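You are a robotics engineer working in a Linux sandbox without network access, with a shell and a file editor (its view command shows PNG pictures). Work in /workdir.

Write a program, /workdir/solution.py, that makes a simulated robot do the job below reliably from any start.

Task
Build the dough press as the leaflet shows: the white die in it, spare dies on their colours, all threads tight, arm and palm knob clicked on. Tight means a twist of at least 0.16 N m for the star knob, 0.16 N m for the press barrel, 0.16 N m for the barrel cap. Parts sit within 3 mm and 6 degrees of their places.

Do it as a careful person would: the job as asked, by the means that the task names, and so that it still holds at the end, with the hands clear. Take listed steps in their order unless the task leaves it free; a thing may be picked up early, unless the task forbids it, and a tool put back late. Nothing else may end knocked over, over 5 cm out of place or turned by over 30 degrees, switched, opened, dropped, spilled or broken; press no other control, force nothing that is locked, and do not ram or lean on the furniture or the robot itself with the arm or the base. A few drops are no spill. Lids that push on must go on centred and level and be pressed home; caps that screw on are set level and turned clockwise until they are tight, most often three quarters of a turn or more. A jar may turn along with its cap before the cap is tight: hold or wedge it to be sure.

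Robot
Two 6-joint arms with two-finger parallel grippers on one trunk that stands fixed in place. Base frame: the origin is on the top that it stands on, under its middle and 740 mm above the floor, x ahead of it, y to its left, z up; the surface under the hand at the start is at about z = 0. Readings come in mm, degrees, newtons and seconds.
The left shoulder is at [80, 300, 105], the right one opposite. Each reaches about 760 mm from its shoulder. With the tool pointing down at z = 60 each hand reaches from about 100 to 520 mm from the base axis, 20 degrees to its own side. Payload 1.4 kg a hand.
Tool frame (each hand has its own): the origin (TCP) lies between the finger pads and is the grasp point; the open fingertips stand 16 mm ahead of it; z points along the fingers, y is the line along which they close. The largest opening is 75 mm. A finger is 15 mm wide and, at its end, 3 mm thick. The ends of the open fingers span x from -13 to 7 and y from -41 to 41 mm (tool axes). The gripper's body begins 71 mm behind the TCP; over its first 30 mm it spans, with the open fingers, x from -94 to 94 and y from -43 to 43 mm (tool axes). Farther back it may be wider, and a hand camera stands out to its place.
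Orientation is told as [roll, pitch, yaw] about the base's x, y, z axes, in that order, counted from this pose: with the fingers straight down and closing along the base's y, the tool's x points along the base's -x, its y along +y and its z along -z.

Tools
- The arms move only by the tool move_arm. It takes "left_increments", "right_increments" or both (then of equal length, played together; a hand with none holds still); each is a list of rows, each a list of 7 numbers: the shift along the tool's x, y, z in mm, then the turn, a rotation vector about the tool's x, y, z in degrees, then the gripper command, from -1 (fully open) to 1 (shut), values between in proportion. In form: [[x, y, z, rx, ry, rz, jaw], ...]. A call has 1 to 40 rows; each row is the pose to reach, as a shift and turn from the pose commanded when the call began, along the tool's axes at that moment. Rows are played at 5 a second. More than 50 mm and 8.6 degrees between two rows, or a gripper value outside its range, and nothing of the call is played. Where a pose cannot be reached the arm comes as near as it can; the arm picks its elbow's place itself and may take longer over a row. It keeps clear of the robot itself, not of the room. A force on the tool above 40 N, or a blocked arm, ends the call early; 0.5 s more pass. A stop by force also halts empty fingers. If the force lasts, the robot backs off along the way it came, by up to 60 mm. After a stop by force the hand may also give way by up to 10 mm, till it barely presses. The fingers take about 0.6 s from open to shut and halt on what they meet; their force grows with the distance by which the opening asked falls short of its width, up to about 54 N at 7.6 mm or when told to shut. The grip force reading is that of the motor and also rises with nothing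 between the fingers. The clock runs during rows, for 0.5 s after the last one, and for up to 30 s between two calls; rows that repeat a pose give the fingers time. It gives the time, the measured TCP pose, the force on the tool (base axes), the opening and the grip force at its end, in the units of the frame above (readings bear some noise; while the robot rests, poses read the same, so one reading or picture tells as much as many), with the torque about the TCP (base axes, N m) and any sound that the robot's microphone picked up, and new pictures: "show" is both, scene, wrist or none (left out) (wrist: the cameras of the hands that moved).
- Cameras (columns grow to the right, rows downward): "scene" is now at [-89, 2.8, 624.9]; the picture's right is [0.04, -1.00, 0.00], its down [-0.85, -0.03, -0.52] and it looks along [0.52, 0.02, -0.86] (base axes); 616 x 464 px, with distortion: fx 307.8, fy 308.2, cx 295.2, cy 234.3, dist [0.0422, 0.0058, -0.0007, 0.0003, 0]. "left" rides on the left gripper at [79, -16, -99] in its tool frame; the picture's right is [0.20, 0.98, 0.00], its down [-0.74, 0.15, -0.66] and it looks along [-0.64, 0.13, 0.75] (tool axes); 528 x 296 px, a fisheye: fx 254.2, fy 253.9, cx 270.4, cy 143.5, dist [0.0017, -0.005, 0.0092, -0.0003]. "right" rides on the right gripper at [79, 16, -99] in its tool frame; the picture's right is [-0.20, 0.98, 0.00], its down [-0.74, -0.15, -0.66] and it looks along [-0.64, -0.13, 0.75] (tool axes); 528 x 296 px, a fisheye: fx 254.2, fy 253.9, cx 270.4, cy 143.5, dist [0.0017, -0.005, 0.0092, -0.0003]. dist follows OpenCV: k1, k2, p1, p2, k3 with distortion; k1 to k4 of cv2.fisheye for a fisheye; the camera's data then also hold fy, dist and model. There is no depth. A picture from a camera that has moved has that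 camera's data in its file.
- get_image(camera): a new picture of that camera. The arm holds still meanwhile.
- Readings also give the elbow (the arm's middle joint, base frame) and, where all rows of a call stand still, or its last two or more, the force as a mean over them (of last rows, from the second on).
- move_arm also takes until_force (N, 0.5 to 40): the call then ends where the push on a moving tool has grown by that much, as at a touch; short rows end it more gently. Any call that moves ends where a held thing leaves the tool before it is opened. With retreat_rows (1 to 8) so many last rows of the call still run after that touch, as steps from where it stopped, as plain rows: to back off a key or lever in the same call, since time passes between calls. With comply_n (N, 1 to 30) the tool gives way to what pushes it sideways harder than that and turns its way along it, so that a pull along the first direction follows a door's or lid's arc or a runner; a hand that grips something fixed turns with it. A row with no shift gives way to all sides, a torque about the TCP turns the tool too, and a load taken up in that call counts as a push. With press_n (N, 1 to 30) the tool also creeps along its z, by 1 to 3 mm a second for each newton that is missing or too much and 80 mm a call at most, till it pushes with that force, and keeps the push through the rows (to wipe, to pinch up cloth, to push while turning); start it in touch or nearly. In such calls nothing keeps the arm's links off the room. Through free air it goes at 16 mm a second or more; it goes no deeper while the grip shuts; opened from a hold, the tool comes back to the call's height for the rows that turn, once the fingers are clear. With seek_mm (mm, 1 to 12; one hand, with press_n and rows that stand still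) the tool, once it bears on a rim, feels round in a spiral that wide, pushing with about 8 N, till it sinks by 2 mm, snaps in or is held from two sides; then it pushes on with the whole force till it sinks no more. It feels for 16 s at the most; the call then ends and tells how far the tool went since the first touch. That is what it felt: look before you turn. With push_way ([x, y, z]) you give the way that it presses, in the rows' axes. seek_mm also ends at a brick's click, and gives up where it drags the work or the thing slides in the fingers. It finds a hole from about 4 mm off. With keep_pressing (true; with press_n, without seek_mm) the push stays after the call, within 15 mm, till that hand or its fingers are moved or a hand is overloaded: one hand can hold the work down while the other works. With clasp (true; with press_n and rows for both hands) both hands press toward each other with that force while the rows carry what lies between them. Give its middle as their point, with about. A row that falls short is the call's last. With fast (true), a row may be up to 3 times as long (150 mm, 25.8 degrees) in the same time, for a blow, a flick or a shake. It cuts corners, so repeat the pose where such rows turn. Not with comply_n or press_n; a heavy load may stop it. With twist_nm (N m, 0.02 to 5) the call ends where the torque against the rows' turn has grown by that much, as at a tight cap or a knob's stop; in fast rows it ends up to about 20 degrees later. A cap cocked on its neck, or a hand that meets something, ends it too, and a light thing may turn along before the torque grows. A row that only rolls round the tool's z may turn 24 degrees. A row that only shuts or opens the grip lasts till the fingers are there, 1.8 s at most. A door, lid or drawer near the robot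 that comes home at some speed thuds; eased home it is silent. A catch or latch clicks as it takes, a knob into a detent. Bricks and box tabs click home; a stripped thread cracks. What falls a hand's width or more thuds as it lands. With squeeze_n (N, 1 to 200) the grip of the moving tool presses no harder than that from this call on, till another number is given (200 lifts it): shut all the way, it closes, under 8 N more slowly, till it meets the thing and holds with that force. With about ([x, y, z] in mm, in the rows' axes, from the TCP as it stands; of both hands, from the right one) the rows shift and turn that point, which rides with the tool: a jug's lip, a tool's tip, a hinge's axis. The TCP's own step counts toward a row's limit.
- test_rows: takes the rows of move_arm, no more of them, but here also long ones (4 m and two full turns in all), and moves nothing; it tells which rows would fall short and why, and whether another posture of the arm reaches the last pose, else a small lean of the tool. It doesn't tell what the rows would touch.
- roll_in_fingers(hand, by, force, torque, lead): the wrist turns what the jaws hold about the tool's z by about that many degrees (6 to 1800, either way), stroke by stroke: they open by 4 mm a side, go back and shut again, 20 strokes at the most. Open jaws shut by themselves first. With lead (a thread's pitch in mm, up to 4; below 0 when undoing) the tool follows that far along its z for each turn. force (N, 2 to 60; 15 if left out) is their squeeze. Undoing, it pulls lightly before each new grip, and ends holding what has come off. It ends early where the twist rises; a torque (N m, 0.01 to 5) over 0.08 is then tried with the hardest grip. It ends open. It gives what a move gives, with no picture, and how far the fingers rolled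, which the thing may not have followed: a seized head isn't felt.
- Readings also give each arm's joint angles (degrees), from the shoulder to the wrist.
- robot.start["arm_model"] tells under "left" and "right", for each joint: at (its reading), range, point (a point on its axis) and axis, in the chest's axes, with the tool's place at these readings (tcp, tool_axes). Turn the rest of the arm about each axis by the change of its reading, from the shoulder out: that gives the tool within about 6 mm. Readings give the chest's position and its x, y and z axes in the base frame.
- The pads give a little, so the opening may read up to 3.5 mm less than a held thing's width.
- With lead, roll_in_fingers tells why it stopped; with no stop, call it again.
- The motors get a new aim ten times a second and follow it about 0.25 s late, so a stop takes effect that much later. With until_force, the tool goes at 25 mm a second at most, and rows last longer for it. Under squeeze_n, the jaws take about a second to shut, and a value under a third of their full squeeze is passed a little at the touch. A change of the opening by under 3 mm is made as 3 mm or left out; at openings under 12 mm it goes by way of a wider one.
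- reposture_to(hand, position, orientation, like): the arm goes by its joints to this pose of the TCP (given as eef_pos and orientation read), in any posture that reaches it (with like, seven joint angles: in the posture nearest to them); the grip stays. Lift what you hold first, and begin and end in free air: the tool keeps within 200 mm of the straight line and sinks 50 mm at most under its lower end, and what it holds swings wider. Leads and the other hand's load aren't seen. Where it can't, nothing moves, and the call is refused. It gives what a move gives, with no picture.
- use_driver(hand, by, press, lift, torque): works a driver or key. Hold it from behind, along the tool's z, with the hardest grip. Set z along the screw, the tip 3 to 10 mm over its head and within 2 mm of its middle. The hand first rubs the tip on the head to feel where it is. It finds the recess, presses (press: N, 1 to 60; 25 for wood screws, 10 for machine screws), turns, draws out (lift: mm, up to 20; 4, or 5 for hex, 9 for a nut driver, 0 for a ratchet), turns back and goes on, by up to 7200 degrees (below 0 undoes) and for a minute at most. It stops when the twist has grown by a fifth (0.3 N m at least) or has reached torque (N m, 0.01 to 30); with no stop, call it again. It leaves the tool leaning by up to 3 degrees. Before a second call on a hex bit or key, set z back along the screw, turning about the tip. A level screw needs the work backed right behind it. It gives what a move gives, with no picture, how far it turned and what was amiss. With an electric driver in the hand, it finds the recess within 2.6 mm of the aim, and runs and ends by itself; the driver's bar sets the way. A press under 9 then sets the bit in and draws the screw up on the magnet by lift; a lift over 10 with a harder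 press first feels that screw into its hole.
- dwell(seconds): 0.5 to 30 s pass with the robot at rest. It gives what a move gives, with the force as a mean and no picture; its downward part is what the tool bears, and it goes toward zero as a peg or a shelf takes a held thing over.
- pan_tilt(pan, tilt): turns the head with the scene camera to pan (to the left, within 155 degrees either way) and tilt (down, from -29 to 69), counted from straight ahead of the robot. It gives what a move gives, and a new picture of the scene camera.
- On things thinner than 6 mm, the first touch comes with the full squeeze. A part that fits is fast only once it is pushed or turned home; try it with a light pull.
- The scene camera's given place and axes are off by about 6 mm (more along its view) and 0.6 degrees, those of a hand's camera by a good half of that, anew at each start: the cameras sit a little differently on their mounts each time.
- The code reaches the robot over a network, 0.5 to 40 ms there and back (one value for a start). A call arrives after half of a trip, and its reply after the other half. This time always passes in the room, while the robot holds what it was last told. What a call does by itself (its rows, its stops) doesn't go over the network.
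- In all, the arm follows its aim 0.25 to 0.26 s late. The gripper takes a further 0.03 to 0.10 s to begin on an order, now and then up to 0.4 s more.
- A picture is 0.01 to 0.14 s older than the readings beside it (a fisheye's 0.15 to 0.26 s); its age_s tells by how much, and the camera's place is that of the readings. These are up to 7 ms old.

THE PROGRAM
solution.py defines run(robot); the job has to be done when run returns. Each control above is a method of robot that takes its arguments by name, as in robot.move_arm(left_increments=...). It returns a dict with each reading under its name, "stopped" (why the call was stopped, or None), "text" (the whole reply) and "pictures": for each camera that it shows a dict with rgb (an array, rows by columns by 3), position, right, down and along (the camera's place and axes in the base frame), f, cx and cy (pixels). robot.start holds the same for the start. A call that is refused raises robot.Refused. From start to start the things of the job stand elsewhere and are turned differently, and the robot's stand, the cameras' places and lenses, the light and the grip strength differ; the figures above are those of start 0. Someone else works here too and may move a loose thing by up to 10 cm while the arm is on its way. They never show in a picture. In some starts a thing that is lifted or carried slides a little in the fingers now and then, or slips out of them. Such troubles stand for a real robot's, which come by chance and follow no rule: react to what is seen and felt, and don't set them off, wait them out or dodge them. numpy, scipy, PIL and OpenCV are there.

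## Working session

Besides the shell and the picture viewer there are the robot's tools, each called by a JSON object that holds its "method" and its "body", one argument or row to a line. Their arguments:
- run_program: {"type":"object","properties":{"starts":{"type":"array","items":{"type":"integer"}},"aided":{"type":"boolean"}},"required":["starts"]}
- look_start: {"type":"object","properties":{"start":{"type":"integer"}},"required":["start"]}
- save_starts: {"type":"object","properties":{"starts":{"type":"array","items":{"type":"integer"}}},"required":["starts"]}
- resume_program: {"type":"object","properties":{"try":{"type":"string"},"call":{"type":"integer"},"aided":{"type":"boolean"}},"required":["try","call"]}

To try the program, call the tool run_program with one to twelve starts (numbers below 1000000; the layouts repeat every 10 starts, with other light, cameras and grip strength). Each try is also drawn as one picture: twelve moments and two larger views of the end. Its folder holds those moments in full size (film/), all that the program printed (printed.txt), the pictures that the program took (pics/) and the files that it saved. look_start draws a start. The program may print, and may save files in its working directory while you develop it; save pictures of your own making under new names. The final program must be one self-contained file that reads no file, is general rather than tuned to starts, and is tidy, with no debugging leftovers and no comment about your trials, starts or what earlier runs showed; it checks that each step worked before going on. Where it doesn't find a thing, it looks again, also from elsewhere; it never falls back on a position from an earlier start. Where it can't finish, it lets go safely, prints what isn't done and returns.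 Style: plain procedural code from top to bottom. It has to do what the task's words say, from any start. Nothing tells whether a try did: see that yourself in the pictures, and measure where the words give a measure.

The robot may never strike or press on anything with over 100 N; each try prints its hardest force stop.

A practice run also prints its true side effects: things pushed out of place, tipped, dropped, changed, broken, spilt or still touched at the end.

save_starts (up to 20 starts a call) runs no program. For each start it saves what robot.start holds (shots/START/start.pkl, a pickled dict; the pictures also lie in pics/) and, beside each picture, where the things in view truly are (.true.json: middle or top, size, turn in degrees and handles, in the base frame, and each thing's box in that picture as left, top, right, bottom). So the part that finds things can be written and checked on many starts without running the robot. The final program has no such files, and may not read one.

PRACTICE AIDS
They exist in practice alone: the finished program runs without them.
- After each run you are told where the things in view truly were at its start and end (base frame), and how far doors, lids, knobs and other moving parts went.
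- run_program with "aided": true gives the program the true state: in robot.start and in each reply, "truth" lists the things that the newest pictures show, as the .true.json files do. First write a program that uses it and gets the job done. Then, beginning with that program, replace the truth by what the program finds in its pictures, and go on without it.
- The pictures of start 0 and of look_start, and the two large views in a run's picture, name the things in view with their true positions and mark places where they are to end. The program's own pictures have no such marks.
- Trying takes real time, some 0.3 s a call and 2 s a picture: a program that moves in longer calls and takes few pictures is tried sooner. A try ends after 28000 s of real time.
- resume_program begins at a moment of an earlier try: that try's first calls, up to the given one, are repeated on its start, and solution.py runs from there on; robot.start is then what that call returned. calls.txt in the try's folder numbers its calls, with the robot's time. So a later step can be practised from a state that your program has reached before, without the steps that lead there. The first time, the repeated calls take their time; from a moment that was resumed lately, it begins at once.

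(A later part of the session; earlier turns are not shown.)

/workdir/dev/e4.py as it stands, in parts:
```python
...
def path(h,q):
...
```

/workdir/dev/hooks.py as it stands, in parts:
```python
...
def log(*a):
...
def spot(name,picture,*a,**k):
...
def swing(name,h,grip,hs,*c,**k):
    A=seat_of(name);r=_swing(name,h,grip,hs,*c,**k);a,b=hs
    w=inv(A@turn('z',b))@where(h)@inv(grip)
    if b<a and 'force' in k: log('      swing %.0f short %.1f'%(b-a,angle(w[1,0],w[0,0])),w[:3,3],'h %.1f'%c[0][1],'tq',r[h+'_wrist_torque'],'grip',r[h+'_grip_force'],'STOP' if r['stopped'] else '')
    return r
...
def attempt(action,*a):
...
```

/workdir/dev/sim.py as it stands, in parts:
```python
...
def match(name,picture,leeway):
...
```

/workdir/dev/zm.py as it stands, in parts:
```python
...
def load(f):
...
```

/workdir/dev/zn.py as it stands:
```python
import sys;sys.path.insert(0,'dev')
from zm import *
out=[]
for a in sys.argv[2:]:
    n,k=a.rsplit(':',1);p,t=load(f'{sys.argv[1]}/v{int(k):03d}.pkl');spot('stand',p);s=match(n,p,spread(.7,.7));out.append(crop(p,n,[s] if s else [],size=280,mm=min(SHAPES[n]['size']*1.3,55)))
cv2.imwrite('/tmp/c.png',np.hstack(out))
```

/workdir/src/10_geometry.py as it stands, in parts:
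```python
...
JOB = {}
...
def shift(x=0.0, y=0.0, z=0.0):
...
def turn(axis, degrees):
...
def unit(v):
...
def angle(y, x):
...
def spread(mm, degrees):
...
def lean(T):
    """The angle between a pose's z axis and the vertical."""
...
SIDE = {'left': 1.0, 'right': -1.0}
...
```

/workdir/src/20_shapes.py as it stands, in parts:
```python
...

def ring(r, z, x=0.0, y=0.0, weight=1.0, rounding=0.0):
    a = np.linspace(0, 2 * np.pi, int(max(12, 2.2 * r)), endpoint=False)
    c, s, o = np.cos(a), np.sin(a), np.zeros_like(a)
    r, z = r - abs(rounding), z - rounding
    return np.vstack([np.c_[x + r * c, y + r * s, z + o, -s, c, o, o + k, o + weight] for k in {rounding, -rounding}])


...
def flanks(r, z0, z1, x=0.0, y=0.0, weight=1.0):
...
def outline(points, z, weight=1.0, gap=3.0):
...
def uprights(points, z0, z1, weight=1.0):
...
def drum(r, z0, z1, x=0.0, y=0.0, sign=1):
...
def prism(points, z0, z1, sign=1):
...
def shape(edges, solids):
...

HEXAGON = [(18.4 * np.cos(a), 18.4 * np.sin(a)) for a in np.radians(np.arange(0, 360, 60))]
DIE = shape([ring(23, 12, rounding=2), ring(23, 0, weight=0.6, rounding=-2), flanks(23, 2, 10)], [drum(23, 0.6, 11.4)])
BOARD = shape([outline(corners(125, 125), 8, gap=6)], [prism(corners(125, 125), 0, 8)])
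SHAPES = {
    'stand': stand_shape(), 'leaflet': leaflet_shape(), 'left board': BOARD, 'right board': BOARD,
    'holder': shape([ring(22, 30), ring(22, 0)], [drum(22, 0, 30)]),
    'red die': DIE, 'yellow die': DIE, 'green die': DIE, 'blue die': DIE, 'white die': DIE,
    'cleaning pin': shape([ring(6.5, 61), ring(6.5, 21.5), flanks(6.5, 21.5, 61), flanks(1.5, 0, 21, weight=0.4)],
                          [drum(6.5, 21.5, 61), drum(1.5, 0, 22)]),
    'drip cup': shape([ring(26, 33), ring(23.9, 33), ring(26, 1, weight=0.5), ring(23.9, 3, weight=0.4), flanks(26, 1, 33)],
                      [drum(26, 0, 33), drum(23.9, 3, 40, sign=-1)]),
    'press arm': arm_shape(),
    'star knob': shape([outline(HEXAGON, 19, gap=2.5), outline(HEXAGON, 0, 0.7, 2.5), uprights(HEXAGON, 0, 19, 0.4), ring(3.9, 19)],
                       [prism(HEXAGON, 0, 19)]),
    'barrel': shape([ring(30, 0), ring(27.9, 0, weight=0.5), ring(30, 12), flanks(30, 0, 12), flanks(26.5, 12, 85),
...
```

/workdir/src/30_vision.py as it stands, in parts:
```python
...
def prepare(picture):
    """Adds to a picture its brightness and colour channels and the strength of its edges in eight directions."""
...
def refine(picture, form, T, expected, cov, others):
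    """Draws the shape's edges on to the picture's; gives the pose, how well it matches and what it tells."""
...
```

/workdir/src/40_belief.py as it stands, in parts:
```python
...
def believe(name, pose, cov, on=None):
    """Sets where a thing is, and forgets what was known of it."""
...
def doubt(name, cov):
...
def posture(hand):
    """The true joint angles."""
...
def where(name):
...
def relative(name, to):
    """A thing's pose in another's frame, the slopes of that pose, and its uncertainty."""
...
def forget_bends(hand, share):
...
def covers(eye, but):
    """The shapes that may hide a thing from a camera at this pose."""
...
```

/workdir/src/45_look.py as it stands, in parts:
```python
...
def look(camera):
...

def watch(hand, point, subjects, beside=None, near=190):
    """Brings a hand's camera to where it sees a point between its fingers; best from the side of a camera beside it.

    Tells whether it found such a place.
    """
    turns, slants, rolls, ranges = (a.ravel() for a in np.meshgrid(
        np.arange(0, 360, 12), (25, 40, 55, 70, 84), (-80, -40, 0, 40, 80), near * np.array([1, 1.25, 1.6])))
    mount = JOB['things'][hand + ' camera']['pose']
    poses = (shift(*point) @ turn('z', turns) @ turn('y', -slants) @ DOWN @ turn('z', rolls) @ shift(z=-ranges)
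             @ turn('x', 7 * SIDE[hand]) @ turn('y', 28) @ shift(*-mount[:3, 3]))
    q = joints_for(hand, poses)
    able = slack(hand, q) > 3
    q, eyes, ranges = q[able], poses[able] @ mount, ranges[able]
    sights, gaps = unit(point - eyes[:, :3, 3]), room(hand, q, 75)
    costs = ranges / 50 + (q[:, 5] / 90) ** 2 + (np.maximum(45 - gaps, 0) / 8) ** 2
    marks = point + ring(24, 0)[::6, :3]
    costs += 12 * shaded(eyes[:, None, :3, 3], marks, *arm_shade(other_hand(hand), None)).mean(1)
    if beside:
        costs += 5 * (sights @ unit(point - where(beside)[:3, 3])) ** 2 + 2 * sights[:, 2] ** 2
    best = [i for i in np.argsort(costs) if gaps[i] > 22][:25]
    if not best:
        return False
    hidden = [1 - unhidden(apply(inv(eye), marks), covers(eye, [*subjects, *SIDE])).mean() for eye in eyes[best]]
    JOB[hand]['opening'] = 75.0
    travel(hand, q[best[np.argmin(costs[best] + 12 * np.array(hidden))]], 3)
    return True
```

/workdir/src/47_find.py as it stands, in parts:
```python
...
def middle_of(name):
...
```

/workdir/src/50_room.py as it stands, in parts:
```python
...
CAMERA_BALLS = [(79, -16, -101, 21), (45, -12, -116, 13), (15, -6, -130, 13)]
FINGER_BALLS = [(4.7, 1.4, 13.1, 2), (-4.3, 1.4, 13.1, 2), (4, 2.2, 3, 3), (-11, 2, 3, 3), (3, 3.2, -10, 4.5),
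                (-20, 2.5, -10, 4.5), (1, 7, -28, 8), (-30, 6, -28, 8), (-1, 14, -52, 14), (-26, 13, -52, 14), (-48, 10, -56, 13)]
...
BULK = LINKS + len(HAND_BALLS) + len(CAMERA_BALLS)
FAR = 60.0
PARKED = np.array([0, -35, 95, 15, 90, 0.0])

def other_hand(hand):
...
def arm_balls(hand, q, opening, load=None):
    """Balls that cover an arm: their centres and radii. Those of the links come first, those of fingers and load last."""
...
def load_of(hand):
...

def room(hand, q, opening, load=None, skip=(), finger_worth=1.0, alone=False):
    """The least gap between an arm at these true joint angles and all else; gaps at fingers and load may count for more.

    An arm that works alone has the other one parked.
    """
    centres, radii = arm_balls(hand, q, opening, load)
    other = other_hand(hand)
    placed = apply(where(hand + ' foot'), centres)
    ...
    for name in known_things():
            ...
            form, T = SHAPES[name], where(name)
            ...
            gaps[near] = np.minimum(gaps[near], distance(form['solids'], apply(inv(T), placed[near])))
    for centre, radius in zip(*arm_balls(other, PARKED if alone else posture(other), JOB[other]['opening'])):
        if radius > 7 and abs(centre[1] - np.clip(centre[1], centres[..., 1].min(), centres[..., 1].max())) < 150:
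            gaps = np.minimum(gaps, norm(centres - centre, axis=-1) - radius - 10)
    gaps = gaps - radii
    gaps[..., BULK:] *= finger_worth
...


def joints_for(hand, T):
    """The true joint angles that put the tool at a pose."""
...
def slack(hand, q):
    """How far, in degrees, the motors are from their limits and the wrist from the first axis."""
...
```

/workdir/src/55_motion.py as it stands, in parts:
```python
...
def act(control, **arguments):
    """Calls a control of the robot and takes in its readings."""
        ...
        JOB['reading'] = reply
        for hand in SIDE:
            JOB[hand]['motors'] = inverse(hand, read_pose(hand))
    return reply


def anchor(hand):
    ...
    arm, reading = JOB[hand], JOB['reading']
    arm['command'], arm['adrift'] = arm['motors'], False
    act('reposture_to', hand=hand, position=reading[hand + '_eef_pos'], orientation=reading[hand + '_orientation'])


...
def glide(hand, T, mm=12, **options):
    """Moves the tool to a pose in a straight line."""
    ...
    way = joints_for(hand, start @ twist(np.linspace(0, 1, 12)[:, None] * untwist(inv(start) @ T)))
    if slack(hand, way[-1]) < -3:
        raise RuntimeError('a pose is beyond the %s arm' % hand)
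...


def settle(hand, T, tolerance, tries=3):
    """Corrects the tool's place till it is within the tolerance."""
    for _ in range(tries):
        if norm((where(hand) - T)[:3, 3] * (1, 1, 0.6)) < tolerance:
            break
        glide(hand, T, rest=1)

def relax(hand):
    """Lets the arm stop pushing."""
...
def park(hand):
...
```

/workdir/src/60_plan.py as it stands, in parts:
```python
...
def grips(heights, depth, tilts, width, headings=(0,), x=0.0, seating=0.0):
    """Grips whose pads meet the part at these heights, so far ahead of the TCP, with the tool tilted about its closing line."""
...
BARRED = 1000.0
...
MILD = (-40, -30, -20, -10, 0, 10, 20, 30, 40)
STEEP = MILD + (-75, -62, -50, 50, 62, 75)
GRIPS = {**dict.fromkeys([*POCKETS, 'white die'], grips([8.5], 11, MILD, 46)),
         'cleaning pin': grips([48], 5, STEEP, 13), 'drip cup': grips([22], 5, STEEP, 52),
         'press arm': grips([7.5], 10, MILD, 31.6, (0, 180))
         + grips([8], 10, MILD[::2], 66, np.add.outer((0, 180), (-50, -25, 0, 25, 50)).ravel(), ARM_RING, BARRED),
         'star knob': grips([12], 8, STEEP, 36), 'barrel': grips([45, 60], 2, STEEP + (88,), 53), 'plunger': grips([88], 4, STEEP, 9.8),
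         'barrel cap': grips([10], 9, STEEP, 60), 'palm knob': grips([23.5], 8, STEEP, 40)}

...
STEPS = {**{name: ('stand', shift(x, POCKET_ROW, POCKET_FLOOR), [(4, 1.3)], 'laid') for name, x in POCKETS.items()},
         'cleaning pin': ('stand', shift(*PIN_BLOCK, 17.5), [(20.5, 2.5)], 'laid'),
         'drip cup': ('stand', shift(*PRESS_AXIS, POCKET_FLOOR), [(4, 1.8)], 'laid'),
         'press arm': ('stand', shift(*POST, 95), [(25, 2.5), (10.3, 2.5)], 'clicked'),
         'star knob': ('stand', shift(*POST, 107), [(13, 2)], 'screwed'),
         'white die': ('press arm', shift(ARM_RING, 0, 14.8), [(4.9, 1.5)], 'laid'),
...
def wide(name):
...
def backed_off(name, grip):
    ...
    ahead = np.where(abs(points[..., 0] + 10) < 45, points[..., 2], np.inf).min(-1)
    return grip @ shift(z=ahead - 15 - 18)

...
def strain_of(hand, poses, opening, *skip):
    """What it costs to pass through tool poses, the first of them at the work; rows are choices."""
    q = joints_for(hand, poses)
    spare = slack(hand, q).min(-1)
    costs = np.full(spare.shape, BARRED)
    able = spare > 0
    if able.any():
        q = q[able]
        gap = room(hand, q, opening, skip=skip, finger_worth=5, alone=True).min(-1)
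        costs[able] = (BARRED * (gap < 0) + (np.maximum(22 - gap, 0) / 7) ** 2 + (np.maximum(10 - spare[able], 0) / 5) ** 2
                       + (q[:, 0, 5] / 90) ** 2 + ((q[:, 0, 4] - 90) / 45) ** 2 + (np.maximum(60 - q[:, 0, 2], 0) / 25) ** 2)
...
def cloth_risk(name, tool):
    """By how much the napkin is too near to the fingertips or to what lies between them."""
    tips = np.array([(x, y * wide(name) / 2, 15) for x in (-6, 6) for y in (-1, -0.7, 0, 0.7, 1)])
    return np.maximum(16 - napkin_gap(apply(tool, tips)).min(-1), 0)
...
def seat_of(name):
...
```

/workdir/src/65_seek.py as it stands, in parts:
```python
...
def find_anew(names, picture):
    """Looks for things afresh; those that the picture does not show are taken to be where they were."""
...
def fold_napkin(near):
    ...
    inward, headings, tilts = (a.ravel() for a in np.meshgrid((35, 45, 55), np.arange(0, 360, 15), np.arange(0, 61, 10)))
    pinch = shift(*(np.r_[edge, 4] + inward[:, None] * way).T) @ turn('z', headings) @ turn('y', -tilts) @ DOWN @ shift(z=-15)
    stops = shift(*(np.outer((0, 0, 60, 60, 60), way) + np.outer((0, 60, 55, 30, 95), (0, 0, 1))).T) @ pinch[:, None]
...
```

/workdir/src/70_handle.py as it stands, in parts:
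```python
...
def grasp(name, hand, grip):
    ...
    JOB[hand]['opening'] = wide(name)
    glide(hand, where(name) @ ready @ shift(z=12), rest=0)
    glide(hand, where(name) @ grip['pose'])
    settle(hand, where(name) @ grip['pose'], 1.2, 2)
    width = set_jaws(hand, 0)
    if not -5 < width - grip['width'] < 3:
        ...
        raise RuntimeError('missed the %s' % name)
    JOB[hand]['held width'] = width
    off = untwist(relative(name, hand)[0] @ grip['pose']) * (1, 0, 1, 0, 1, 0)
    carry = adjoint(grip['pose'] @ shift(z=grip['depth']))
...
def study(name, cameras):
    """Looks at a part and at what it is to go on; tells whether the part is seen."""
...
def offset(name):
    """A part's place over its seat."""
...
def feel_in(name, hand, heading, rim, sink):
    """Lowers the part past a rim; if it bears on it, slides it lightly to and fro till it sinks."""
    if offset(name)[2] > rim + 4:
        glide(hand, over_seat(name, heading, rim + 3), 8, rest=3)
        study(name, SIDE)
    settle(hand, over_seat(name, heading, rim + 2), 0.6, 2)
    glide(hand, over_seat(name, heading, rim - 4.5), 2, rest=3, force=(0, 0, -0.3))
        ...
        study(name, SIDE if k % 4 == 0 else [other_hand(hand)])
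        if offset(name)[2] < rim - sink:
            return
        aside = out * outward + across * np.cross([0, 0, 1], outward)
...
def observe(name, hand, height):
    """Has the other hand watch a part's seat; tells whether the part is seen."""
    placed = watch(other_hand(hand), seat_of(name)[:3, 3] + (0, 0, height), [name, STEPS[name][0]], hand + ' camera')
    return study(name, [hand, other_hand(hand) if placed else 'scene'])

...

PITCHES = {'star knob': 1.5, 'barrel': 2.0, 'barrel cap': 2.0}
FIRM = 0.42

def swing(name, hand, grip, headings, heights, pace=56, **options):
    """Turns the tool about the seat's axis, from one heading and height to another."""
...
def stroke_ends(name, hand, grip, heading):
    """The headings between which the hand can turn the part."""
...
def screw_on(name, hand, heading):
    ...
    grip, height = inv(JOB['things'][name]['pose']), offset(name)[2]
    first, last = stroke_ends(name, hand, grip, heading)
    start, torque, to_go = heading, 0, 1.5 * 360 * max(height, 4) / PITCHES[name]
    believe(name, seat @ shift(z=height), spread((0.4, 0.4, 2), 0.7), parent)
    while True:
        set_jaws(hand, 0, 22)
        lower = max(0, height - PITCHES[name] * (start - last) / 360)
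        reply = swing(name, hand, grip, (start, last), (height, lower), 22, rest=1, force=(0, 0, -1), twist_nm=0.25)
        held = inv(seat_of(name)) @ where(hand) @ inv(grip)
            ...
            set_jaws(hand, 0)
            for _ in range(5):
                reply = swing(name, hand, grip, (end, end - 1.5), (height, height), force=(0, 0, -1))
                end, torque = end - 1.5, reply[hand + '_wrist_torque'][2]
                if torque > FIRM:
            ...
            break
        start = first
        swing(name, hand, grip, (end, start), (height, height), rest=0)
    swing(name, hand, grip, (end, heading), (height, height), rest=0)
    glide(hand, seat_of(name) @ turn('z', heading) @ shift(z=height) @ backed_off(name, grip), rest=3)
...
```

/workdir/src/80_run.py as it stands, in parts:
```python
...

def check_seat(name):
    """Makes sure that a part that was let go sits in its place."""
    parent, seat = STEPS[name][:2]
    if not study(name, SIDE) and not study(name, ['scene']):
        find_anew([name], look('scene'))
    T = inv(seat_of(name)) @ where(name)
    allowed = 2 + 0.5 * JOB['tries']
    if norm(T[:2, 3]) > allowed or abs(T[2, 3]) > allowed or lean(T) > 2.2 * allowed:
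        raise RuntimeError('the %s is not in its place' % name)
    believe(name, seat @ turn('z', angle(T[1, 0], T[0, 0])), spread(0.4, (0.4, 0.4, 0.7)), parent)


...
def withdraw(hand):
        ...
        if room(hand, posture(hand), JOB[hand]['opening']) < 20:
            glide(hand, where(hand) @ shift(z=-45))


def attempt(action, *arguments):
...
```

```bash
cd /workdir; cat > dev/s2.py <<'E'
import sys,re;sys.path.insert(0,'/workdir/dev')
from zm import *
np.set_printoptions(precision=1,suppress=True,linewidth=200)
def cases(pat,runs):
    for r in runs:
        for l in open(r+'/log.txt'):
            m=re.match(r'\[(\d+) .*'+pat,l)
            if m: yield r,int(m[1]),m[2]
def pic(r,n): return prepare(pickle.load(open(f'{r}/v{n:03d}.pkl','rb'))[2])
if __name__=='__main__':
  runs=sorted(glob.glob('/workdir/runs/019*'))
  def plain(r,z,extra=[]): return shape([ring(r,12-z),ring(r,z,weight=.6),flanks(23,2,10)]+extra,[drum(r,z,12-z)])
  V={'old':DIE,'22.5':plain(22.5,.5),'22.7/.7':plain(22.7,.7),'23/.5':plain(23,.5),'23/1':plain(23,1),'23/0':plain(23,0),'22.5/1':plain(22.5,1)}
  C=[(r,n,name) for r,n,name in cases('== STUDY (\w+ die)',runs)]
  use=[]
  for r,n,name in C:
    try:
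        a=pickle.load(open(f'{r}/v{n-1:03d}.pkl','rb'))
        if a[2]['camera']=='left camera' and a[0]['things'][name]['on']=='left' and a[3][name]['centre'][2]>25+100*(name=='white die'): use.append((r,n,name))
    except FileNotFoundError: pass
  print(len(use))
  for k,form in V.items():
    E=[]
    for r,n,name in use:
        p,t=load(f'{r}/v{n-1:03d}.pkl');SHAPES[name]=form;doubt(name,spread(1.5,2));ms=[]
        for q in (p,pic(r,n)):
            spot('stand',q);f=match(name,q,0);ms.append(f['match'] if f else 0);spot(name,q)
        S=where('stand');c=middle_of(name)-np.array(t[name]['centre'])-(S[:3,3]-np.r_[t['stand']['centre'][:2],0])
        w=unit((middle_of(name)-where('left camera')[:3,3])*(1,1,0))
        E.append([c@w,c[2],lean(where(name))-t[name].get('tilt',0),*ms])
    E=np.array(E);print(k,'along,z,tilt,m,m',np.median(E,0).round(2).tolist(),E.std(0).round(2).tolist())
E
OMP_NUM_THREADS=1 python3 dev/s2.py
```

```text
24
old along,z,tilt,m,m [-0.29, -0.49, -0.43, 0.7, 0.75] [1.22, 0.72, 2.62, 0.06, 0.12]
22.5 along,z,tilt,m,m [-0.29, -0.79, 0.86, 0.82, 0.76] [0.76, 0.59, 2.51, 0.05, 0.1]
22.7/.7 along,z,tilt,m,m [-0.12, -0.71, 0.28, 0.84, 0.73] [1.64, 0.81, 2.75, 0.06, 0.11]
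23/.5 along,z,tilt,m,m [-0.01, -1.1, 0.08, 0.83, 0.75] [1.19, 0.79, 2.41, 0.05, 0.12]
23/1 along,z,tilt,m,m [0.01, -0.49, -0.32, 0.85, 0.69] [1.55, 0.62, 1.28, 0.06, 0.1]
23/0 along,z,tilt,m,m [-0.25, -1.47, 0.38, 0.79, 0.7] [1.24, 0.8, 1.91, 0.03, 0.1]
22.5/1 along,z,tilt,m,m [-0.38, -0.19, 0.44, 0.83, 0.69] [0.75, 0.65, 2.45, 0.04, 0.09]/workdir/dev/s2.py:14: SyntaxWarning: invalid escape sequence '\w'
  C=[(r,n,name) for r,n,name in cases('== STUDY (\w+ die)',runs)]
```

```bash
cd /workdir; python3 - <<'E'
s=open('dev/s2.py').read()
s=s.replace("""  V={'old':DIE,'22.5':plain(22.5,.5),'22.7/.7':plain(22.7,.7),'23/.5':plain(23,.5),'23/1':plain(23,1),'23/0':plain(23,0),'22.5/1':plain(22.5,1)}""",
"""  def two(rt,zt,rb,zb): return shape([ring(rt,zt),ring(rb,zb,weight=.7),flanks(23,2,10)],[drum(min(rt,rb),zb,zt)])
  V={a:two(*a) for a in [(22.6,11.2,22.6,0),(22.6,11.2,22.6,.5),(22.6,11.2,22,0),(22.6,11.2,22,.6),(22.9,11.2,22.3,.3),(22.3,11.3,22.3,.3),(22.6,11,22.3,0),(22.8,11,22.8,0.3)]}""").replace("cases('== STUDY (\\w+ die)'","cases(r'== STUDY (\\w+ die)'")
open('dev/s2.py','w').write(s)
E
OMP_NUM_THREADS=1 python3 dev/s2.py
```

```text
24
(22.6, 11.2, 22.6, 0) along,z,tilt,m,m [-0.1, -0.98, 0.74, 0.82, 0.77] [0.8, 0.57, 0.69, 0.05, 0.08]
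(22.6, 11.2, 22.6, 0.5) along,z,tilt,m,m [0.01, -0.78, 0.69, 0.83, 0.74] [0.77, 0.55, 0.77, 0.05, 0.08]
(22.6, 11.2, 22, 0) along,z,tilt,m,m [-0.57, -0.65, 0.08, 0.82, 0.77] [0.69, 0.5, 2.03, 0.05, 0.1]
(22.6, 11.2, 22, 0.6) along,z,tilt,m,m [-0.8, -0.32, -0.19, 0.82, 0.71] [0.71, 0.47, 2.07, 0.05, 0.11]
(22.9, 11.2, 22.3, 0.3) along,z,tilt,m,m [-0.36, -0.76, -0.18, 0.84, 0.74] [0.94, 0.67, 2.28, 0.06, 0.12]
(22.3, 11.3, 22.3, 0.3) along,z,tilt,m,m [-0.29, -0.54, 1.14, 0.81, 0.77] [0.75, 0.62, 2.58, 0.04, 0.1]
(22.6, 11, 22.3, 0) along,z,tilt,m,m [-0.28, -0.79, 0.51, 0.84, 0.76] [0.71, 0.57, 2.31, 0.05, 0.1]
(22.8, 11, 22.8, 0.3) along,z,tilt,m,m [0.11, -0.92, 0.3, 0.84, 0.73] [0.77, 0.64, 2.44, 0.04, 0.1]
```

```bash
cd /workdir; cat > dev/s3.py <<'E'
from s2 import *
runs=sorted(glob.glob('/workdir/runs/019*'))
def two(rt,zt,rb,zb,extra=[]): return shape([ring(rt,zt),ring(rb,zb,weight=.7),flanks(23,2,10)]+extra,[drum(min(rt,rb),zb,zt)])
A=two(22.6,11.1,22.5,.5);B=two(22.6,11.1,22.5,.5,[ring(23.5,4.1)])
for r,n,name in cases(r'>> check_seat (\w+ die)',runs):
    o=[]
    for form in (A,B):
        p,t=load(f'{r}/v{n+1:03d}.pkl');SHAPES[name]=form;ms=[];P=[p,pic(r,n+2)]
        for q in P:
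            spot('stand',q)
            if name=='white die': spot('press arm',q)
            f=match(name,q,0);ms.append(f['match'] if f else 0);spot(name,q)
        T=inv(seat_of(name))@where(name);o.append('%s %.1f m %s'%(T[:3,3],lean(T),np.round(ms,2).tolist()))
    # hypotheses
    SHAPES[name]=A;hs=[]
    for H in [np.eye(4)]+[turn('z',a)@shift(1.8,0,2)@turn('y',-5) for a in (0,90,180,270)]:
        believe(name,STEPS[name][1]@H,spread((.4,.4,.2),.3),STEPS[name][0]);m=[]
        for q in P:
            T,_,cov=relative(name,q['camera']);f=refine(q,A,T,T,cov,covers(where(q['camera']),[name]));m.append(f['match'] if f else 0)
        hs.append('%.2f/%.2f'%tuple(m))
    print(r[-3:],n,name[:4],t[name]['centre'][2],' | '.join(o),*hs)
E
cd dev; OMP_NUM_THREADS=1 python3 s3.py
```

```text
201 39 red  18.0 [-0.3  0.5 -0.3] 0.4 m [0.84, 0.89] | [-0.4  0.3 -0.2] 0.5 m [0.79, 0.89] 0.82/0.88 0.57/0.54 0.65/0.47 0.58/0.49 0.56/0.46
201 88 yell 18.0 [-0.4 -0.2 -0.1] 0.5 m [0.85, 0.82] | [-0.3 -0.1  0. ] 0.5 m [0.86, 0.84] 0.84/0.79 0.60/0.61 0.59/0.44 0.63/0.44 0.61/0.62
202 35 red  18.0 [ 1.7 -0.2 -0.2] 0.6 m [0.9, 0.79] | [ 1.9 -0.   0.4] 1.1 m [0.89, 0.62] 0.83/0.72 0.60/0.39 0.36/0.49 0.25/0.50 0.42/0.41
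202 68 red  18.0 [ 0.7  0.6 -0.4] 1.4 m [0.88, 0.85] | [ 0.6  0.5 -0.4] 1.6 m [0.79, 0.79] 0.85/0.71 0.64/0.48 0.67/0.45 0.31/0.41 0.56/0.39
202 95 yell 18.0 [-0.3 -0.2 -0.1] 0.6 m [0.88, 0.81] | [-0.5 -0.4  0.4] 0.5 m [0.85, 0.67] 0.86/0.70 0.60/0.53 0.60/0.41 0.66/0.46 0.62/0.52
202 122 gree 18.0 [ 0.  -1.  -0.4] 0.5 m [0.86, 0.7] | [-0.1 -1.  -0.1] 0.6 m [0.7, 0.73] 0.83/0.66 0.44/0.44 0.41/0.41 0.48/0.46 0.66/0.42
202 149 blue 18.0 [ 0.1  0.3 -1. ] 0.7 m [0.83, 0.72] | [-0.2 -0.  -0.3] 0.8 m [0.74, 0.68] 0.81/0.63 0.39/0.51 0.38/0.45 0.51/0.34 0.58/0.47
202 197 blue 18.0 [0.3 0.4 0.2] 1.6 m [0.77, 0.77] | [ 0.2 -0.3  1.1] 0.7 m [0.82, 0.68] 0.77/0.72 0.72/0.50 0.59/0.43 0.54/0.48 0.66/0.53
202 511 whit 116.0 [-0.5  0.   2.1] 2.5 m [0.9, 0.81] | [ 0.3 -0.6 -1. ] 3.1 m [0.84, 0.84] 0.82/0.57 0.58/0.64 0.72/0.38 0.75/0.55 0.77/0.53
203 262 red  18.0 [-0.3  0.7 -0.5] 0.4 m [0.86, 0.81] | [-0.1  0.2 -0.5] 1.0 m [0.68, 0.83] 0.83/0.78 0.39/0.43 0.54/0.38 0.48/0.40 0.34/0.46
203 291 yell 18.0 [ 0.   0.4 -0.4] 0.5 m [0.87, 0.73] | [-0.3  0.1  0.2] 0.7 m [0.82, 0.68] 0.84/0.62 0.56/0.58 0.57/0.41 0.62/0.32 0.62/0.59
203 332 gree 18.0 [-1.  -0.7  0.5] 1.5 m [0.82, 0.68] | [-0.6 -0.2 -0.1] 2.5 m [0.77, 0.73] 0.72/0.56 0.53/0.46 0.50/0.49 0.75/0.46 0.72/0.46
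203 358 blue 18.0 [ 0.3 -0.6 -0.3] 0.7 m [0.89, 0.64] | [-0.  -0.8  0.4] 0.2 m [0.84, 0.68] 0.87/0.61 0.59/0.39 0.41/0.36 0.52/0.46 0.72/0.45
203 396 blue 18.0 [ 0.2  1.  -1. ] 0.8 m [0.86, 0.65] | [-0.2  0.6 -0.3] 0.4 m [0.85, 0.71] 0.85/0.56 0.49/0.39 0.53/0.44 0.69/0.45 0.52/0.45
```

```bash
cd /workdir; python3 - <<'E'
import re
p='src/20_shapes.py';s=open(p).read()
s=s.replace("""HEXAGON = [(18.4 * np.cos(a), 18.4 * np.sin(a)) for a in np.radians(np.arange(0, 360, 60))]
DIE = shape([ring(23, 12, rounding=2), ring(23, 0, weight=0.6, rounding=-2), flanks(23, 2, 10)], [drum(23, 0.6, 11.4)])""",
"""STAR = np.array([(16.85 + 1.15 * np.cos(6 * a)) * np.array([np.cos(a), np.sin(a)]) for a in np.radians(np.arange(0, 360, 15))])
DIE = shape([ring(22.6, 11.1), ring(22.5, 0.5, weight=0.7), flanks(23, 2, 10)], [drum(22.5, 0.5, 11.1)])""")
s=s.replace("""    'star knob': shape([outline(HEXAGON, 19, gap=2.5), outline(HEXAGON, 0, 0.7, 2.5), uprights(HEXAGON, 0, 19, 0.4), ring(3.9, 19)],
                       [prism(HEXAGON, 0, 19)]),""",
"""    'star knob': shape([outline(STAR, 19), outline(STAR, 5, 0.7), ring(3.9, 19), ring(10.5, 0), flanks(10.5, 0, 5)]
                       + [flanks(5, 5, 19, *(lobe * 13 / 18)) for lobe in STAR[::4]], [prism(STAR[::4], 5, 19), drum(10.5, 0, 6)]),""")
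s=s.replace("""shape([ring(26, 33), ring(23.9, 33), ring(26, 1, weight=0.5), ring(23.9, 3, weight=0.4), flanks(26, 1, 33)],
                      [drum(26, 0, 33), drum""","""shape([ring(26, 33.7), ring(23.9, 33.7), ring(26, 1, weight=0.5), ring(23.9, 3, weight=0.4), flanks(26, 1, 33)],
                      [drum(26, 0, 33.7), drum""")
s=s.replace("""def ring(r, z, x=0.0, y=0.0, weight=1.0, rounding=0.0):
    a = np.linspace(0, 2 * np.pi, int(max(12, 2.2 * r)), endpoint=False)
    c, s, o = np.cos(a), np.sin(a), np.zeros_like(a)
    r, z = r - abs(rounding), z - rounding
    return np.vstack([np.c_[x + r * c, y + r * s, z + o, -s, c, o, o + k, o + weight] for k in {rounding, -rounding}])""",
"""def ring(r, z, x=0.0, y=0.0, weight=1.0):
    a = np.linspace(0, 2 * np.pi, int(max(12, 2.2 * r)), endpoint=False)
    c, s, o = np.cos(a), np.sin(a), np.zeros_like(a)
    return np.c_[x + r * c, y + r * s, z + o, -s, c, o, o, o + weight]""")
open(p,'w').write(s)
E
export OMP_NUM_THREADS=1; python3 dev/zn.py runs/019_start202 'white die:512' 'white die:513' 'star knob:333' 'star knob:342' 'star knob:346' 'star knob:478'
```

```text
(no output)
```

View /tmp/c.png

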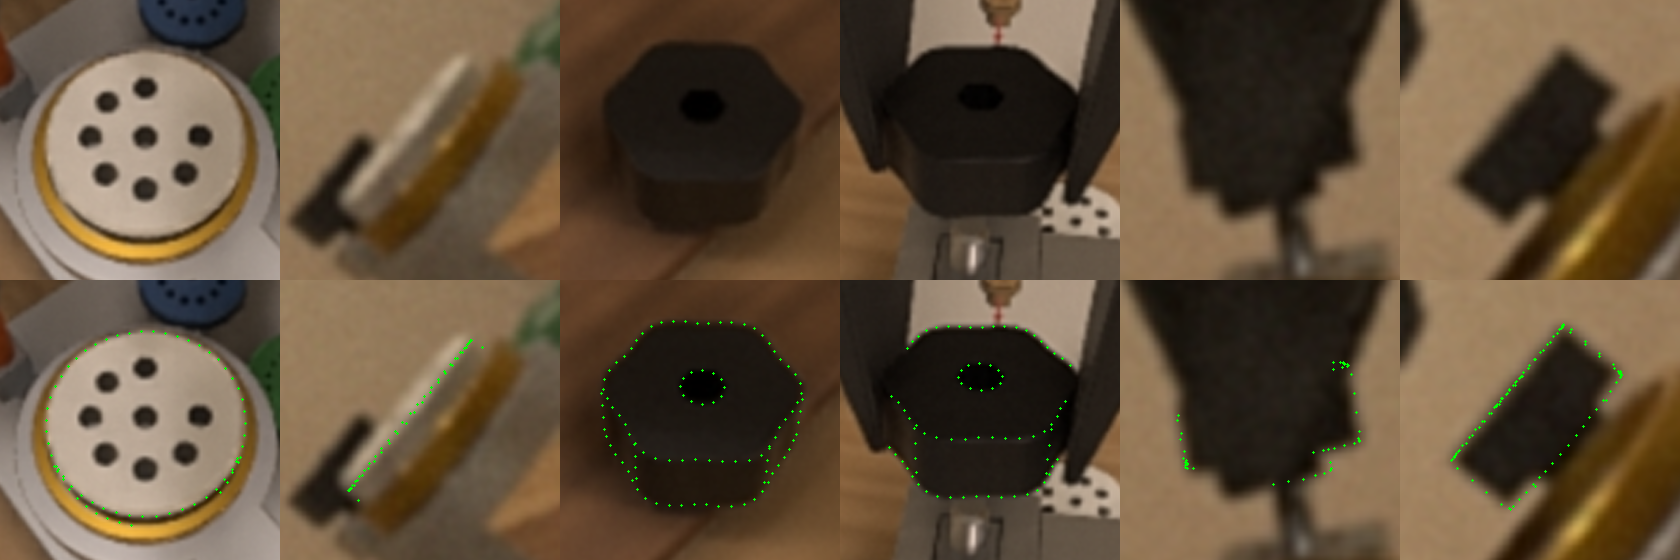

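```bash
cd /workdir; sed -n '/^\[152 /,/^\[168 /p' runs/019_start202/log.txt | grep -v "spot st\|>>\|<< [sw]" | cut -c1-175 | sed "s/{'fast': False}//"; grep -h "grasp.*False\|SCAN" runs/019_start20[0-3]/log.txt | cut -c1-330 | awk '!s[$0]++' | grep -v "{'[a-z ]*': None}" | head -20
```

```text
[152 238s]    move l 1  [225.3 145.3  56.4] e [ 42. -13. 131.  47.  90.   0.] F [-0.4, -0.4, -0.9] [0.05, -0.01, 0.05] op 66.2 
[153 239s]    move l 1 {'fast': False, 'squeeze_n': 200} [225.1 145.7  56.6] e [ 42. -13. 131.  47.  90.   0.] F [-1.1, -0.6, -0.4] [0.03, 0.01, 0.01] op 74.9 
[154 241s]    move l 8  [217.6 154.9  99.7] e [ 42. -17. 124.  58.  90.  -0.] F [-0.4, -0.7, -4.1] [-0.07, -0.05, 0.08] op 74.9 
[155 242s]    move r 1  [227.7 -27.8  98.1] e [ 49. -10. 126.  29.  61. -32.] F [-2.0, -2.3, -1.8] [0.01, -0.06, -0.03] op 74.9 
[156 243s]    move r 1 {'fast': False, 'squeeze_n': 200} [226.8 -27.5  98. ] e [ 49. -10. 126.  30.  61. -32.] F [-2.5, -2.3, -1.6] [0.03, -0.03, 0.0] op 74.9 
[157 245s]    move l 11 {'fast': True} [345.7 302.7 520.6] e [  0. -35.  93.  17.  92.  -1.] F [-0.4, -1.2, -3.8] [0.0, 0.15, -0.05] op 74.9 
[158 248s]    move r 12 {'fast': True} [ 348.1 -301.4  516.4] e [ -0. -36.  95.  13.  88.   1.] F [-0.5, 1.1, -3.5] [-0.09, 0.15, 0.04] op 74.9 
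[159 249s]    pan_ r 0 {'pan': 25.0, 'tilt': 58.0} [ 347.6 -301.9  516.7] e [ -0. -36.  95.  13.  89.   1.] F [-0.3, 0.9, -4.9] [-0.05, 0.12, 0.04] op 74.9 
[160 252s]    pan_ r 0 {'pan': 20.33213688936614, 'tilt': 57.0} [ 347.9 -301.6  517.4] e [ -0. -36.  95.  13.  89.   1.] F [-0.8, 1.5, -4.0] [-0.09, 0.09, 0.0] op 74.9 
[160 252s] SNAP blue die
[160 252s] << plan blue die ('left', 0, 46, None)
[161 258s]    move l 15 {'fast': True} [235.6 135.   51.8] e [ 49.  -2. 122.  54.  90. -38.] F [1.2, 1.3, 2.5] [-0.07, -0.06, 0.03] op 74.9 
[162 258s] spot blue die left  True m 0.89 n 56 s 3.0 d [-0.9  0.7  1.9 -0.9 -1.7  0. ] err [-2.1  0.1  0.3] tilt 6/0
[163 259s]    move l 2  [237.2 139.1  44. ] e [ 48.  -2. 124.  53.  90. -39.] F [-0.4, -0.6, 3.0] [0.11, -0.05, 0.07] op 65.9 
[164 261s]    move l 5  [238.8 137.8  33.1] e [ 47.  -0. 125.  50.  89. -40.] F [-0.8, -1.8, 4.3] [0.11, 0.1, 0.06] op 65.9 
[165 262s]    move l 2  [237.  136.4  33.4] e [ 48.  -0. 125.  50.  89. -40.] F [1.8, -0.6, 7.8] [-0.02, 0.25, -0.03] op 65.9 
[166 263s]    move l 2  [238.9 138.5  33.3] e [ 47.  -0. 125.  50.  89. -40.] F [1.1, -1.4, 8.4] [0.04, 0.22, -0.04] op 65.9 
[167 268s]    move l 1 {'fast': False, 'squeeze_n': 200} [232.4 137.6  31.8] e [ 47.  -0. 126.  50.  87. -40.] F [-0.3, -1.6, 8.5] [0.1, 0.1, -0.3] op 52.9 
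[167 268s] TROUBLE ('blue die',) missed the blue die
[168 269s]    move l 1  [232.3 137.3  32.7] e [ 47.  -0. 126.  51.  87. -41.] F [0.2, 0.4, 3.4] [-0.03, 0.0, 0.02] op 52.2 
[0 0s] SCAN scene camera {'stand': array([237.4, 101.7,  64.3])}
[0 0s] SCAN scene camera {'leaflet': array([503.5, 134.9, 132.7]), 'left board': array([257.5, 381.9,   8. ]), 'right board': array([ 256.1, -185.8,    7.9])}
[5 10s] SCAN scene camera {'red die': [-3.0, 3.0], 'yellow die': [-4.0, 1.0], 'green die': [-4.0, 2.0], 'blue die': [-1.0, 3.0], 'cleaning pin': [-2.0, 2.0], 'drip cup': [-3.0, 1.0], 'press arm': [-2.0, 3.0], 'star knob': [-1.0, 5.0], 'white die': [-3.0, 3.0], 'barrel': [-3.0, 2.0], 'plunger': [-1.0, 3.0], 'barrel cap': [-0.0, 4
[0 0s] SCAN scene camera {'stand': array([234.1,  84. ,  64.3])}
[0 0s] SCAN scene camera {'leaflet': array([499.5, 108.6, 132.6]), 'left board': array([253.3, 381.3,   8. ]), 'right board': array([ 255.9, -195.1,    8. ])}
[5 10s] SCAN scene camera {'red die': [-5.0, 5.0], 'yellow die': [-5.0, 5.0], 'green die': [-8.0, 3.0], 'blue die': [-11.0, 5.0], 'cleaning pin': [-5.0, 3.0], 'drip cup': [-7.0, 6.0], 'press arm': [-0.0, 7.0], 'star knob': [1.0, 3.0], 'white die': [-3.0, 6.0], 'barrel': [3.0, 9.0], 'plunger': [-1.0, 8.0], 'barrel cap': [3.0, 6.0
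[0 0s] SCAN scene camera {'stand': array([281.4, 236.9,  64.3])}
[0 0s] SCAN scene camera {'leaflet': array([556.8, 251.7, 132.6]), 'left board': array([304.2, 555.7,   8. ]), 'right board': array([301.8, -52.2,   8. ])}
[5 10s] SCAN scene camera {'red die': [-2.0, 1.0], 'yellow die': [-4.0, -1.0], 'green die': [-5.0, -3.0], 'blue die': [-5.0, -4.0], 'cleaning pin': [-3.0, -0.0], 'drip cup': [-4.0, -1.0], 'press arm': [-5.0, -1.0], 'star knob': [-4.0, -1.0], 'white die': [-4.0, -1.0], 'barrel': [-5.0, -1.0], 'plunger': [-4.0, -0.0], 'barrel cap'
[517 862s] SCAN left camera {'barrel': [-3.0, -3.0]}
[0 0s] SCAN scene camera {'stand': array([283.6,  95.4,  64.3])}
[0 0s] SCAN scene camera {'leaflet': array([554.4,  76.5, 132.6]), 'left board': array([309.1, 382. ,   8. ]), 'right board': array([ 308.3, -195.3,    8. ])}
[5 10s] SCAN scene camera {'red die': [-2.0, 6.0], 'yellow die': [-3.0, 5.0], 'green die': [-9.0, 5.0], 'blue die': [-9.0, 1.0], 'cleaning pin': [-3.0, 3.0], 'drip cup': [-4.0, 5.0], 'press arm': [1.0, 6.0], 'star knob': [3.0, 5.0], 'white die': [-5.0, 6.0], 'barrel': [4.0, 6.0], 'plunger': [2.0, 5.0], 'barrel cap': [2.0, 8.0], 
[16 39s] SCAN scene camera {'palm knob': [-1.0, 8.0]}
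[268 385s] SCAN left camera {'yellow die': [-1.0, 6.0]}
[268 385s] << grasp yellow die left . False
```

```bash
cd /workdir; cat > dev/ed.py <<'E'
def sub(p,a,b,n=1):
    p='/workdir/src/'+p;s=open(p).read();assert s.count(a)>=1,(p,a);assert n==0 or s.count(a)==n,(p,a,s.count(a));open(p,'w').write(s.replace(a,b))
E
git -C /workdir status >/dev/null 2>&1 || echo nogit; cp -r src /workdir/dev/src_019; cd dev; python3 - <<'E'
from ed import sub
# room
sub('50_room.py',"FINGER_BALLS = [(4.7, 1.4, 13.1, 2), (-4.3, 1.4, 13.1, 2),","TIP = 17.0\nFINGER_BALLS = [(4.7, 1.4, TIP - 2, 2), (-4.3, 1.4, TIP - 2, 2),")
sub('50_room.py',"FAR = 60.0\n","FAR, ARMS_APART = 60.0, 32.0\n")
sub('50_room.py',"finger_worth=1.0, alone=False):","finger_worth=1.0, others=None):")
sub('50_room.py',"    An arm that works alone has the other one parked.\n","    The other arm counts in the given postures, or else in its present one.\n")
sub('50_room.py',"""    for centre, radius in zip(*arm_balls(other, PARKED if alone else posture(other), JOB[other]['opening'])):
        if radius > 7 and abs(centre[1] - np.clip(centre[1], centres[..., 1].min(), centres[..., 1].max())) < 150:
            gaps = np.minimum(gaps, norm(centres - centre, axis=-1) - radius - 10)
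""","""    theirs, sizes = arm_balls(other, others or [posture(other)], JOB[other]['opening'])
    for centre, radius in zip(theirs.reshape(-1, 3), np.tile(sizes, len(theirs))):
        if radius > 7 and abs(centre[1] - np.clip(centre[1], centres[..., 1].min(), centres[..., 1].max())) < 170:
            gaps = np.minimum(gaps, norm(centres - centre, axis=-1) - radius - ARMS_APART)
""")
# watch
sub('45_look.py',"def watch(hand, point, subjects, beside=None, near=190):","def watch(hand, point, subjects, beside=None, near=190, others=None):")
sub('45_look.py',"    Tells whether it found such a place.\n","    It leaves room for these postures of the other arm. Tells whether it found such a place.\n")
sub('45_look.py',"room(hand, q, 75)\n","room(hand, q, 75, others=others)\n")
sub('45_look.py',"(np.maximum(45 - gaps, 0) / 8) ** 2","(np.maximum(38 - gaps, 0) / 8) ** 2")
sub('45_look.py',"if gaps[i] > 22]","if gaps[i] > 20]")
# motion
sub('55_motion.py',"slack(hand, way[-1]) < -3:","slack(hand, way[-1]) < -4:")
sub('55_motion.py',"""    arm['command'], arm['adrift'] = arm['motors'], False
    act('reposture_to', hand=hand, position=reading[hand + '_eef_pos'], orientation=reading[hand + '_orientation'])
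""","""    arm['command'] = arm['motors']
    act('reposture_to', hand=hand, position=reading[hand + '_eef_pos'], orientation=reading[hand + '_orientation'])
    arm['adrift'] = False
""")
sub('55_motion.py','''def settle(hand, T, tolerance, tries=3):
    """Corrects the tool's place till it is within the tolerance."""
    for _ in range(tries):
        if norm((where(hand) - T)[:3, 3] * (1, 1, 0.6)) < tolerance:
''','''def settle(hand, T, across, upright):
    """Corrects the tool's place, twice at most, till it is within these tolerances."""
    for _ in range(2):
        if norm((where(hand) - T)[:3, 3] / (across, across, upright)) < 1:
''')
# plan
sub('60_plan.py',"grips([8.5], 11, MILD, 46)","grips([9], 12.5, MILD, 46) + grips([10], 11.5, MILD, 46, seating=2)")
sub('60_plan.py',"grips([7.5], 10, MILD, 31.6","grips([8], 11.5, MILD, 31.6")
sub('60_plan.py',"grips([8], 10, MILD[::2], 66","grips([8], 11.5, MILD[::2], 66")
sub('60_plan.py',"grips([12], 8, STEEP, 36)","grips([14], 9.5, STEEP, 36)")
sub('60_plan.py',"grips([10], 9, STEEP, 60)","grips([10, 12], 10, STEEP, 60)")
sub('60_plan.py',"ahead - 15 - 18","ahead - TIP - 16")
sub('60_plan.py',"y * wide(name) / 2, 15)","y * wide(name) / 2, TIP)")
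sub('60_plan.py',"""    spare = slack(hand, q).min(-1)
    costs = np.full(spare.shape, BARRED)
    able = spare > 0
""","""    spare, leeway = slack(hand, q).min(-1), 2.5 if load_of(hand) else 0
    costs = np.full(spare.shape, BARRED)
    able = spare > -leeway
""")
sub('60_plan.py',"finger_worth=5, alone=True)","finger_worth=5, others=[PARKED])")
sub('60_plan.py',"BARRED * (gap < 0)","BARRED * (gap < -3 * leeway)")
sub('60_plan.py','the first of them at the work; rows are choices."""','the first of them at the work; rows are choices.\n\n    A hand that holds its part already may go a little nearer to the limits.\n    """')
sub('65_seek.py',"np.r_[edge, 4]","np.r_[edge, 2]")
sub('65_seek.py',"DOWN @ shift(z=-15)","DOWN @ shift(z=-TIP)")
# handle
sub('70_handle.py',"""    glide(hand, where(name) @ ready @ shift(z=12), rest=0)
    glide(hand, where(name) @ grip['pose'])
    settle(hand, where(name) @ grip['pose'], 1.2, 2)
""","""    glide(hand, where(name) @ ready @ shift(z=12), rest=1)
    for short in (4.5, 0):
        glide(hand, where(name) @ grip['pose'] @ shift(z=-short))
    settle(hand, where(name) @ grip['pose'], 1.8, 1.4)
""")
sub('70_handle.py',"    JOB[hand]['held width'] = width\n","    JOB[hand].update({'held width': width, 'grip': grip['pose']})\n")
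sub('70_handle.py',"rim + 2), 0.6, 2)","rim + 2), 0.6, 1.5)")
sub('70_handle.py','''slides it lightly to and fro till it sinks."""''','''slides it lightly to and fro till it sinks.

    A die needs only to be centred: the fingertips may bear on the rim, and it drops in when it is let go.
    """''')
sub('70_handle.py',"        if offset(name)[2] < rim - sink:\n","        if offset(name)[2] < rim - sink or SHAPES[name] is DIE and k > 2 and norm(offset(name)[:2]) < 1:\n")
sub('70_handle.py',"""    placed = watch(other_hand(hand), seat_of(name)[:3, 3] + (0, 0, height), [name, STEPS[name][0]], hand + ' camera')
""","""    lowered = shift(z=-offset(name)[2]) @ where(hand)
    postures = list(joints_for(hand, np.array([where(hand), lowered, lowered @ shift(z=-40)])))
    placed = watch(other_hand(hand), seat_of(name)[:3, 3] + (0, 0, height), [name, STEPS[name][0]], hand + ' camera', others=postures)
""")
sub('70_handle.py',"'star knob': 1.5,","'star knob': 1.25,")
sub('70_handle.py',"FIRM = 0.42","FIRM = 0.5")
sub('70_handle.py',"""    first, last = stroke_ends(name, hand, grip, heading)
    start, torque, to_go = heading, 0, 1.5 * 360 * max(height, 4) / PITCHES[name]
    believe(name, seat @ shift(z=height), spread((0.4, 0.4, 2), 0.7), parent)
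    while True:
""","""    believe(name, seat @ shift(z=height), spread((0.4, 0.4, 2), 0.7), parent)
    first, last = stroke_ends(name, hand, JOB[hand]['grip'], heading)
    start, torque, to_go = heading, 0, 1.5 * 360 * max(height, 4) / PITCHES[name]
    for stroke in itertools.count():
""")
sub('70_handle.py',"22, rest=1, force=(0, 0, -1), twist_nm=0.25)","22, rest=1, force=(0, 0, -(stroke < 2)), twist_nm=0.3)")
sub('70_handle.py',"""            for _ in range(5):
                reply = swing(name, hand, grip, (end, end - 1.5), (height, height), force=(0, 0, -1))
""","""            for _ in range(6):
                reply = swing(name, hand, grip, (end, end - 1.5), (height, height))
""")
sub('70_handle.py',"""        start = first
        swing(name, hand, grip, (end, start), (height, height), rest=0)
""","""        start, grip = first, JOB[hand]['grip']
        swing(name, hand, grip, (end, start), (height, height))
        settle(hand, seat_of(name) @ turn('z', start) @ shift(z=height) @ grip, 2, 1.5)
        relax(hand)
""")
# run
sub('80_run.py',"""def check_seat(name):
    \"\"\"Makes sure that a part that was let go sits in its place.\"\"\"
    parent, seat = STEPS[name][:2]
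    if not study(name, SIDE) and not study(name, ['scene']):
        find_anew([name], look('scene'))
    T = inv(seat_of(name)) @ where(name)
    allowed = 2 + 0.5 * JOB['tries']
    if norm(T[:2, 3]) > allowed or abs(T[2, 3]) > allowed or lean(T) > 2.2 * allowed:
        raise RuntimeError('the %s is not in its place' % name)
    believe(name, seat @ turn('z', angle(T[1, 0], T[0, 0])), spread(0.4, (0.4, 0.4, 0.7)), parent)
""","""def seated(name):
    T, allowed = inv(seat_of(name)) @ where(name), 2.4 + 0.3 * JOB['tries']
    return max(norm(T[:2, 3]), abs(T[2, 3]), lean(T) / 1.4) < allowed


def check_seat(name, hand):
    \"\"\"Makes sure that a part that was let go sits in its place; in doubt it is looked at from elsewhere.\"\"\"
    parent, seat = STEPS[name][:2]
    seen = study(name, SIDE)
    if not seen or not seated(name):
        doubt(name, spread(1, 2))
        watch(hand, middle_of(name), [name, parent], other_hand(hand) + ' camera')
        if not study(name, [hand, other_hand(hand), 'scene']):
            find_anew([name], look('scene'))
    if not seated(name):
        raise RuntimeError('the %s is not in its place' % name)
    T = inv(seat_of(name)) @ where(name)
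    believe(name, seat @ turn('z', angle(T[1, 0], T[0, 0])), spread(0.4, (0.4, 0.4, 0.7)), parent)
""")
sub('80_run.py',"    check_seat(name)\n","    check_seat(name, hand)\n")
sub('80_run.py',"""            glide(hand, where(hand) @ shift(z=-45))
""","""            glide(hand, where(hand) @ shift(z=-45))
    park(hand)
""")
sub('80_run.py',"""        for hand in SIDE:
            attempt(withdraw, hand)
            forget_bends(hand, 0.1)
""","""        for hand in 2 * sorted(SIDE, key=lambda hand: bool(load_of(hand))):
            attempt(withdraw, hand)
            forget_bends(hand, 0.07)
""")
E
cat t8.py; sed -i "s/if b<a and 'force' in k:/if b<a:/" hooks.py
```

```text
nogit
from ds import *
SV,ST,LTS=pickle.load(open('/tmp/ds.pkl','rb'))
def fake(i):
    f='/tmp/fake%d.pkl'%i
    if not os.path.exists(f):
        for j,(s,c,st,r,p,Tp) in enumerate([d for d in SV if d[1]=='scene'][2*i:2*i+2]):
            if j==0: setup(r,st)
            pic=take_in(c,p);look_over(pic)
            if j==0: chart(pic)
        pickle.dump(JOB,open(f,'wb'))
    JOB.clear();JOB.update(pickle.load(open(f,'rb')))
    for h in SIDE: JOB[h]['motors']=JOB[h]['command']=PARKED.copy()
    for n,c in ((('green die',(521,532)),) if i==4 else (('white die',(553,441)),('palm knob',(149,-313))) if i==6 else ()): believe(n,shift(*c),spread(1,1))
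def dry():
    out=[]
    for n in STEPS:
        s=n.replace(' die','').replace('barrel cap','cap').replace('cleaning ','').replace('drip ','').replace('press ','').replace(' knob','')+':'
        for k in range(3):
            try: h,g,pl=plan(n)
            except RuntimeError as e: s+='FAIL';break
            G=g['pose'];s+='%s%d'%(h[0].upper(),round(angle(np.hypot(G[0,2],G[1,2]),-G[2,2])*np.sign(G[2,0])*-1))+'r'*(g['width']==66)+'/%.0f'%handling_costs(h,n,where(n),G[None],30)[0]+'N'*int(cloth_risk(n,where(n)@G)>0)
            if pl is None: s+='/%.0f'%seating_costs(h,n,G[None]).min();break
            s+='>';believe(n,pl,spread(1,1))
        believe(n,STEPS[n][1],spread(1,1),STEPS[n][0]);out.append(s)
    return ' '.join(out)
if __name__=='__main__':
  for i in map(int,sys.argv[1]):
    fake(i);t=time.time()
    if len(sys.argv)>2: JOB['things']['stand']['pose']=shift(*eval(sys.argv[2])[:2])@where('stand')@turn('z',eval(sys.argv[2])[2])
    print(i,dry(),'%.0fs'%(time.time()-t),flush=True)
```

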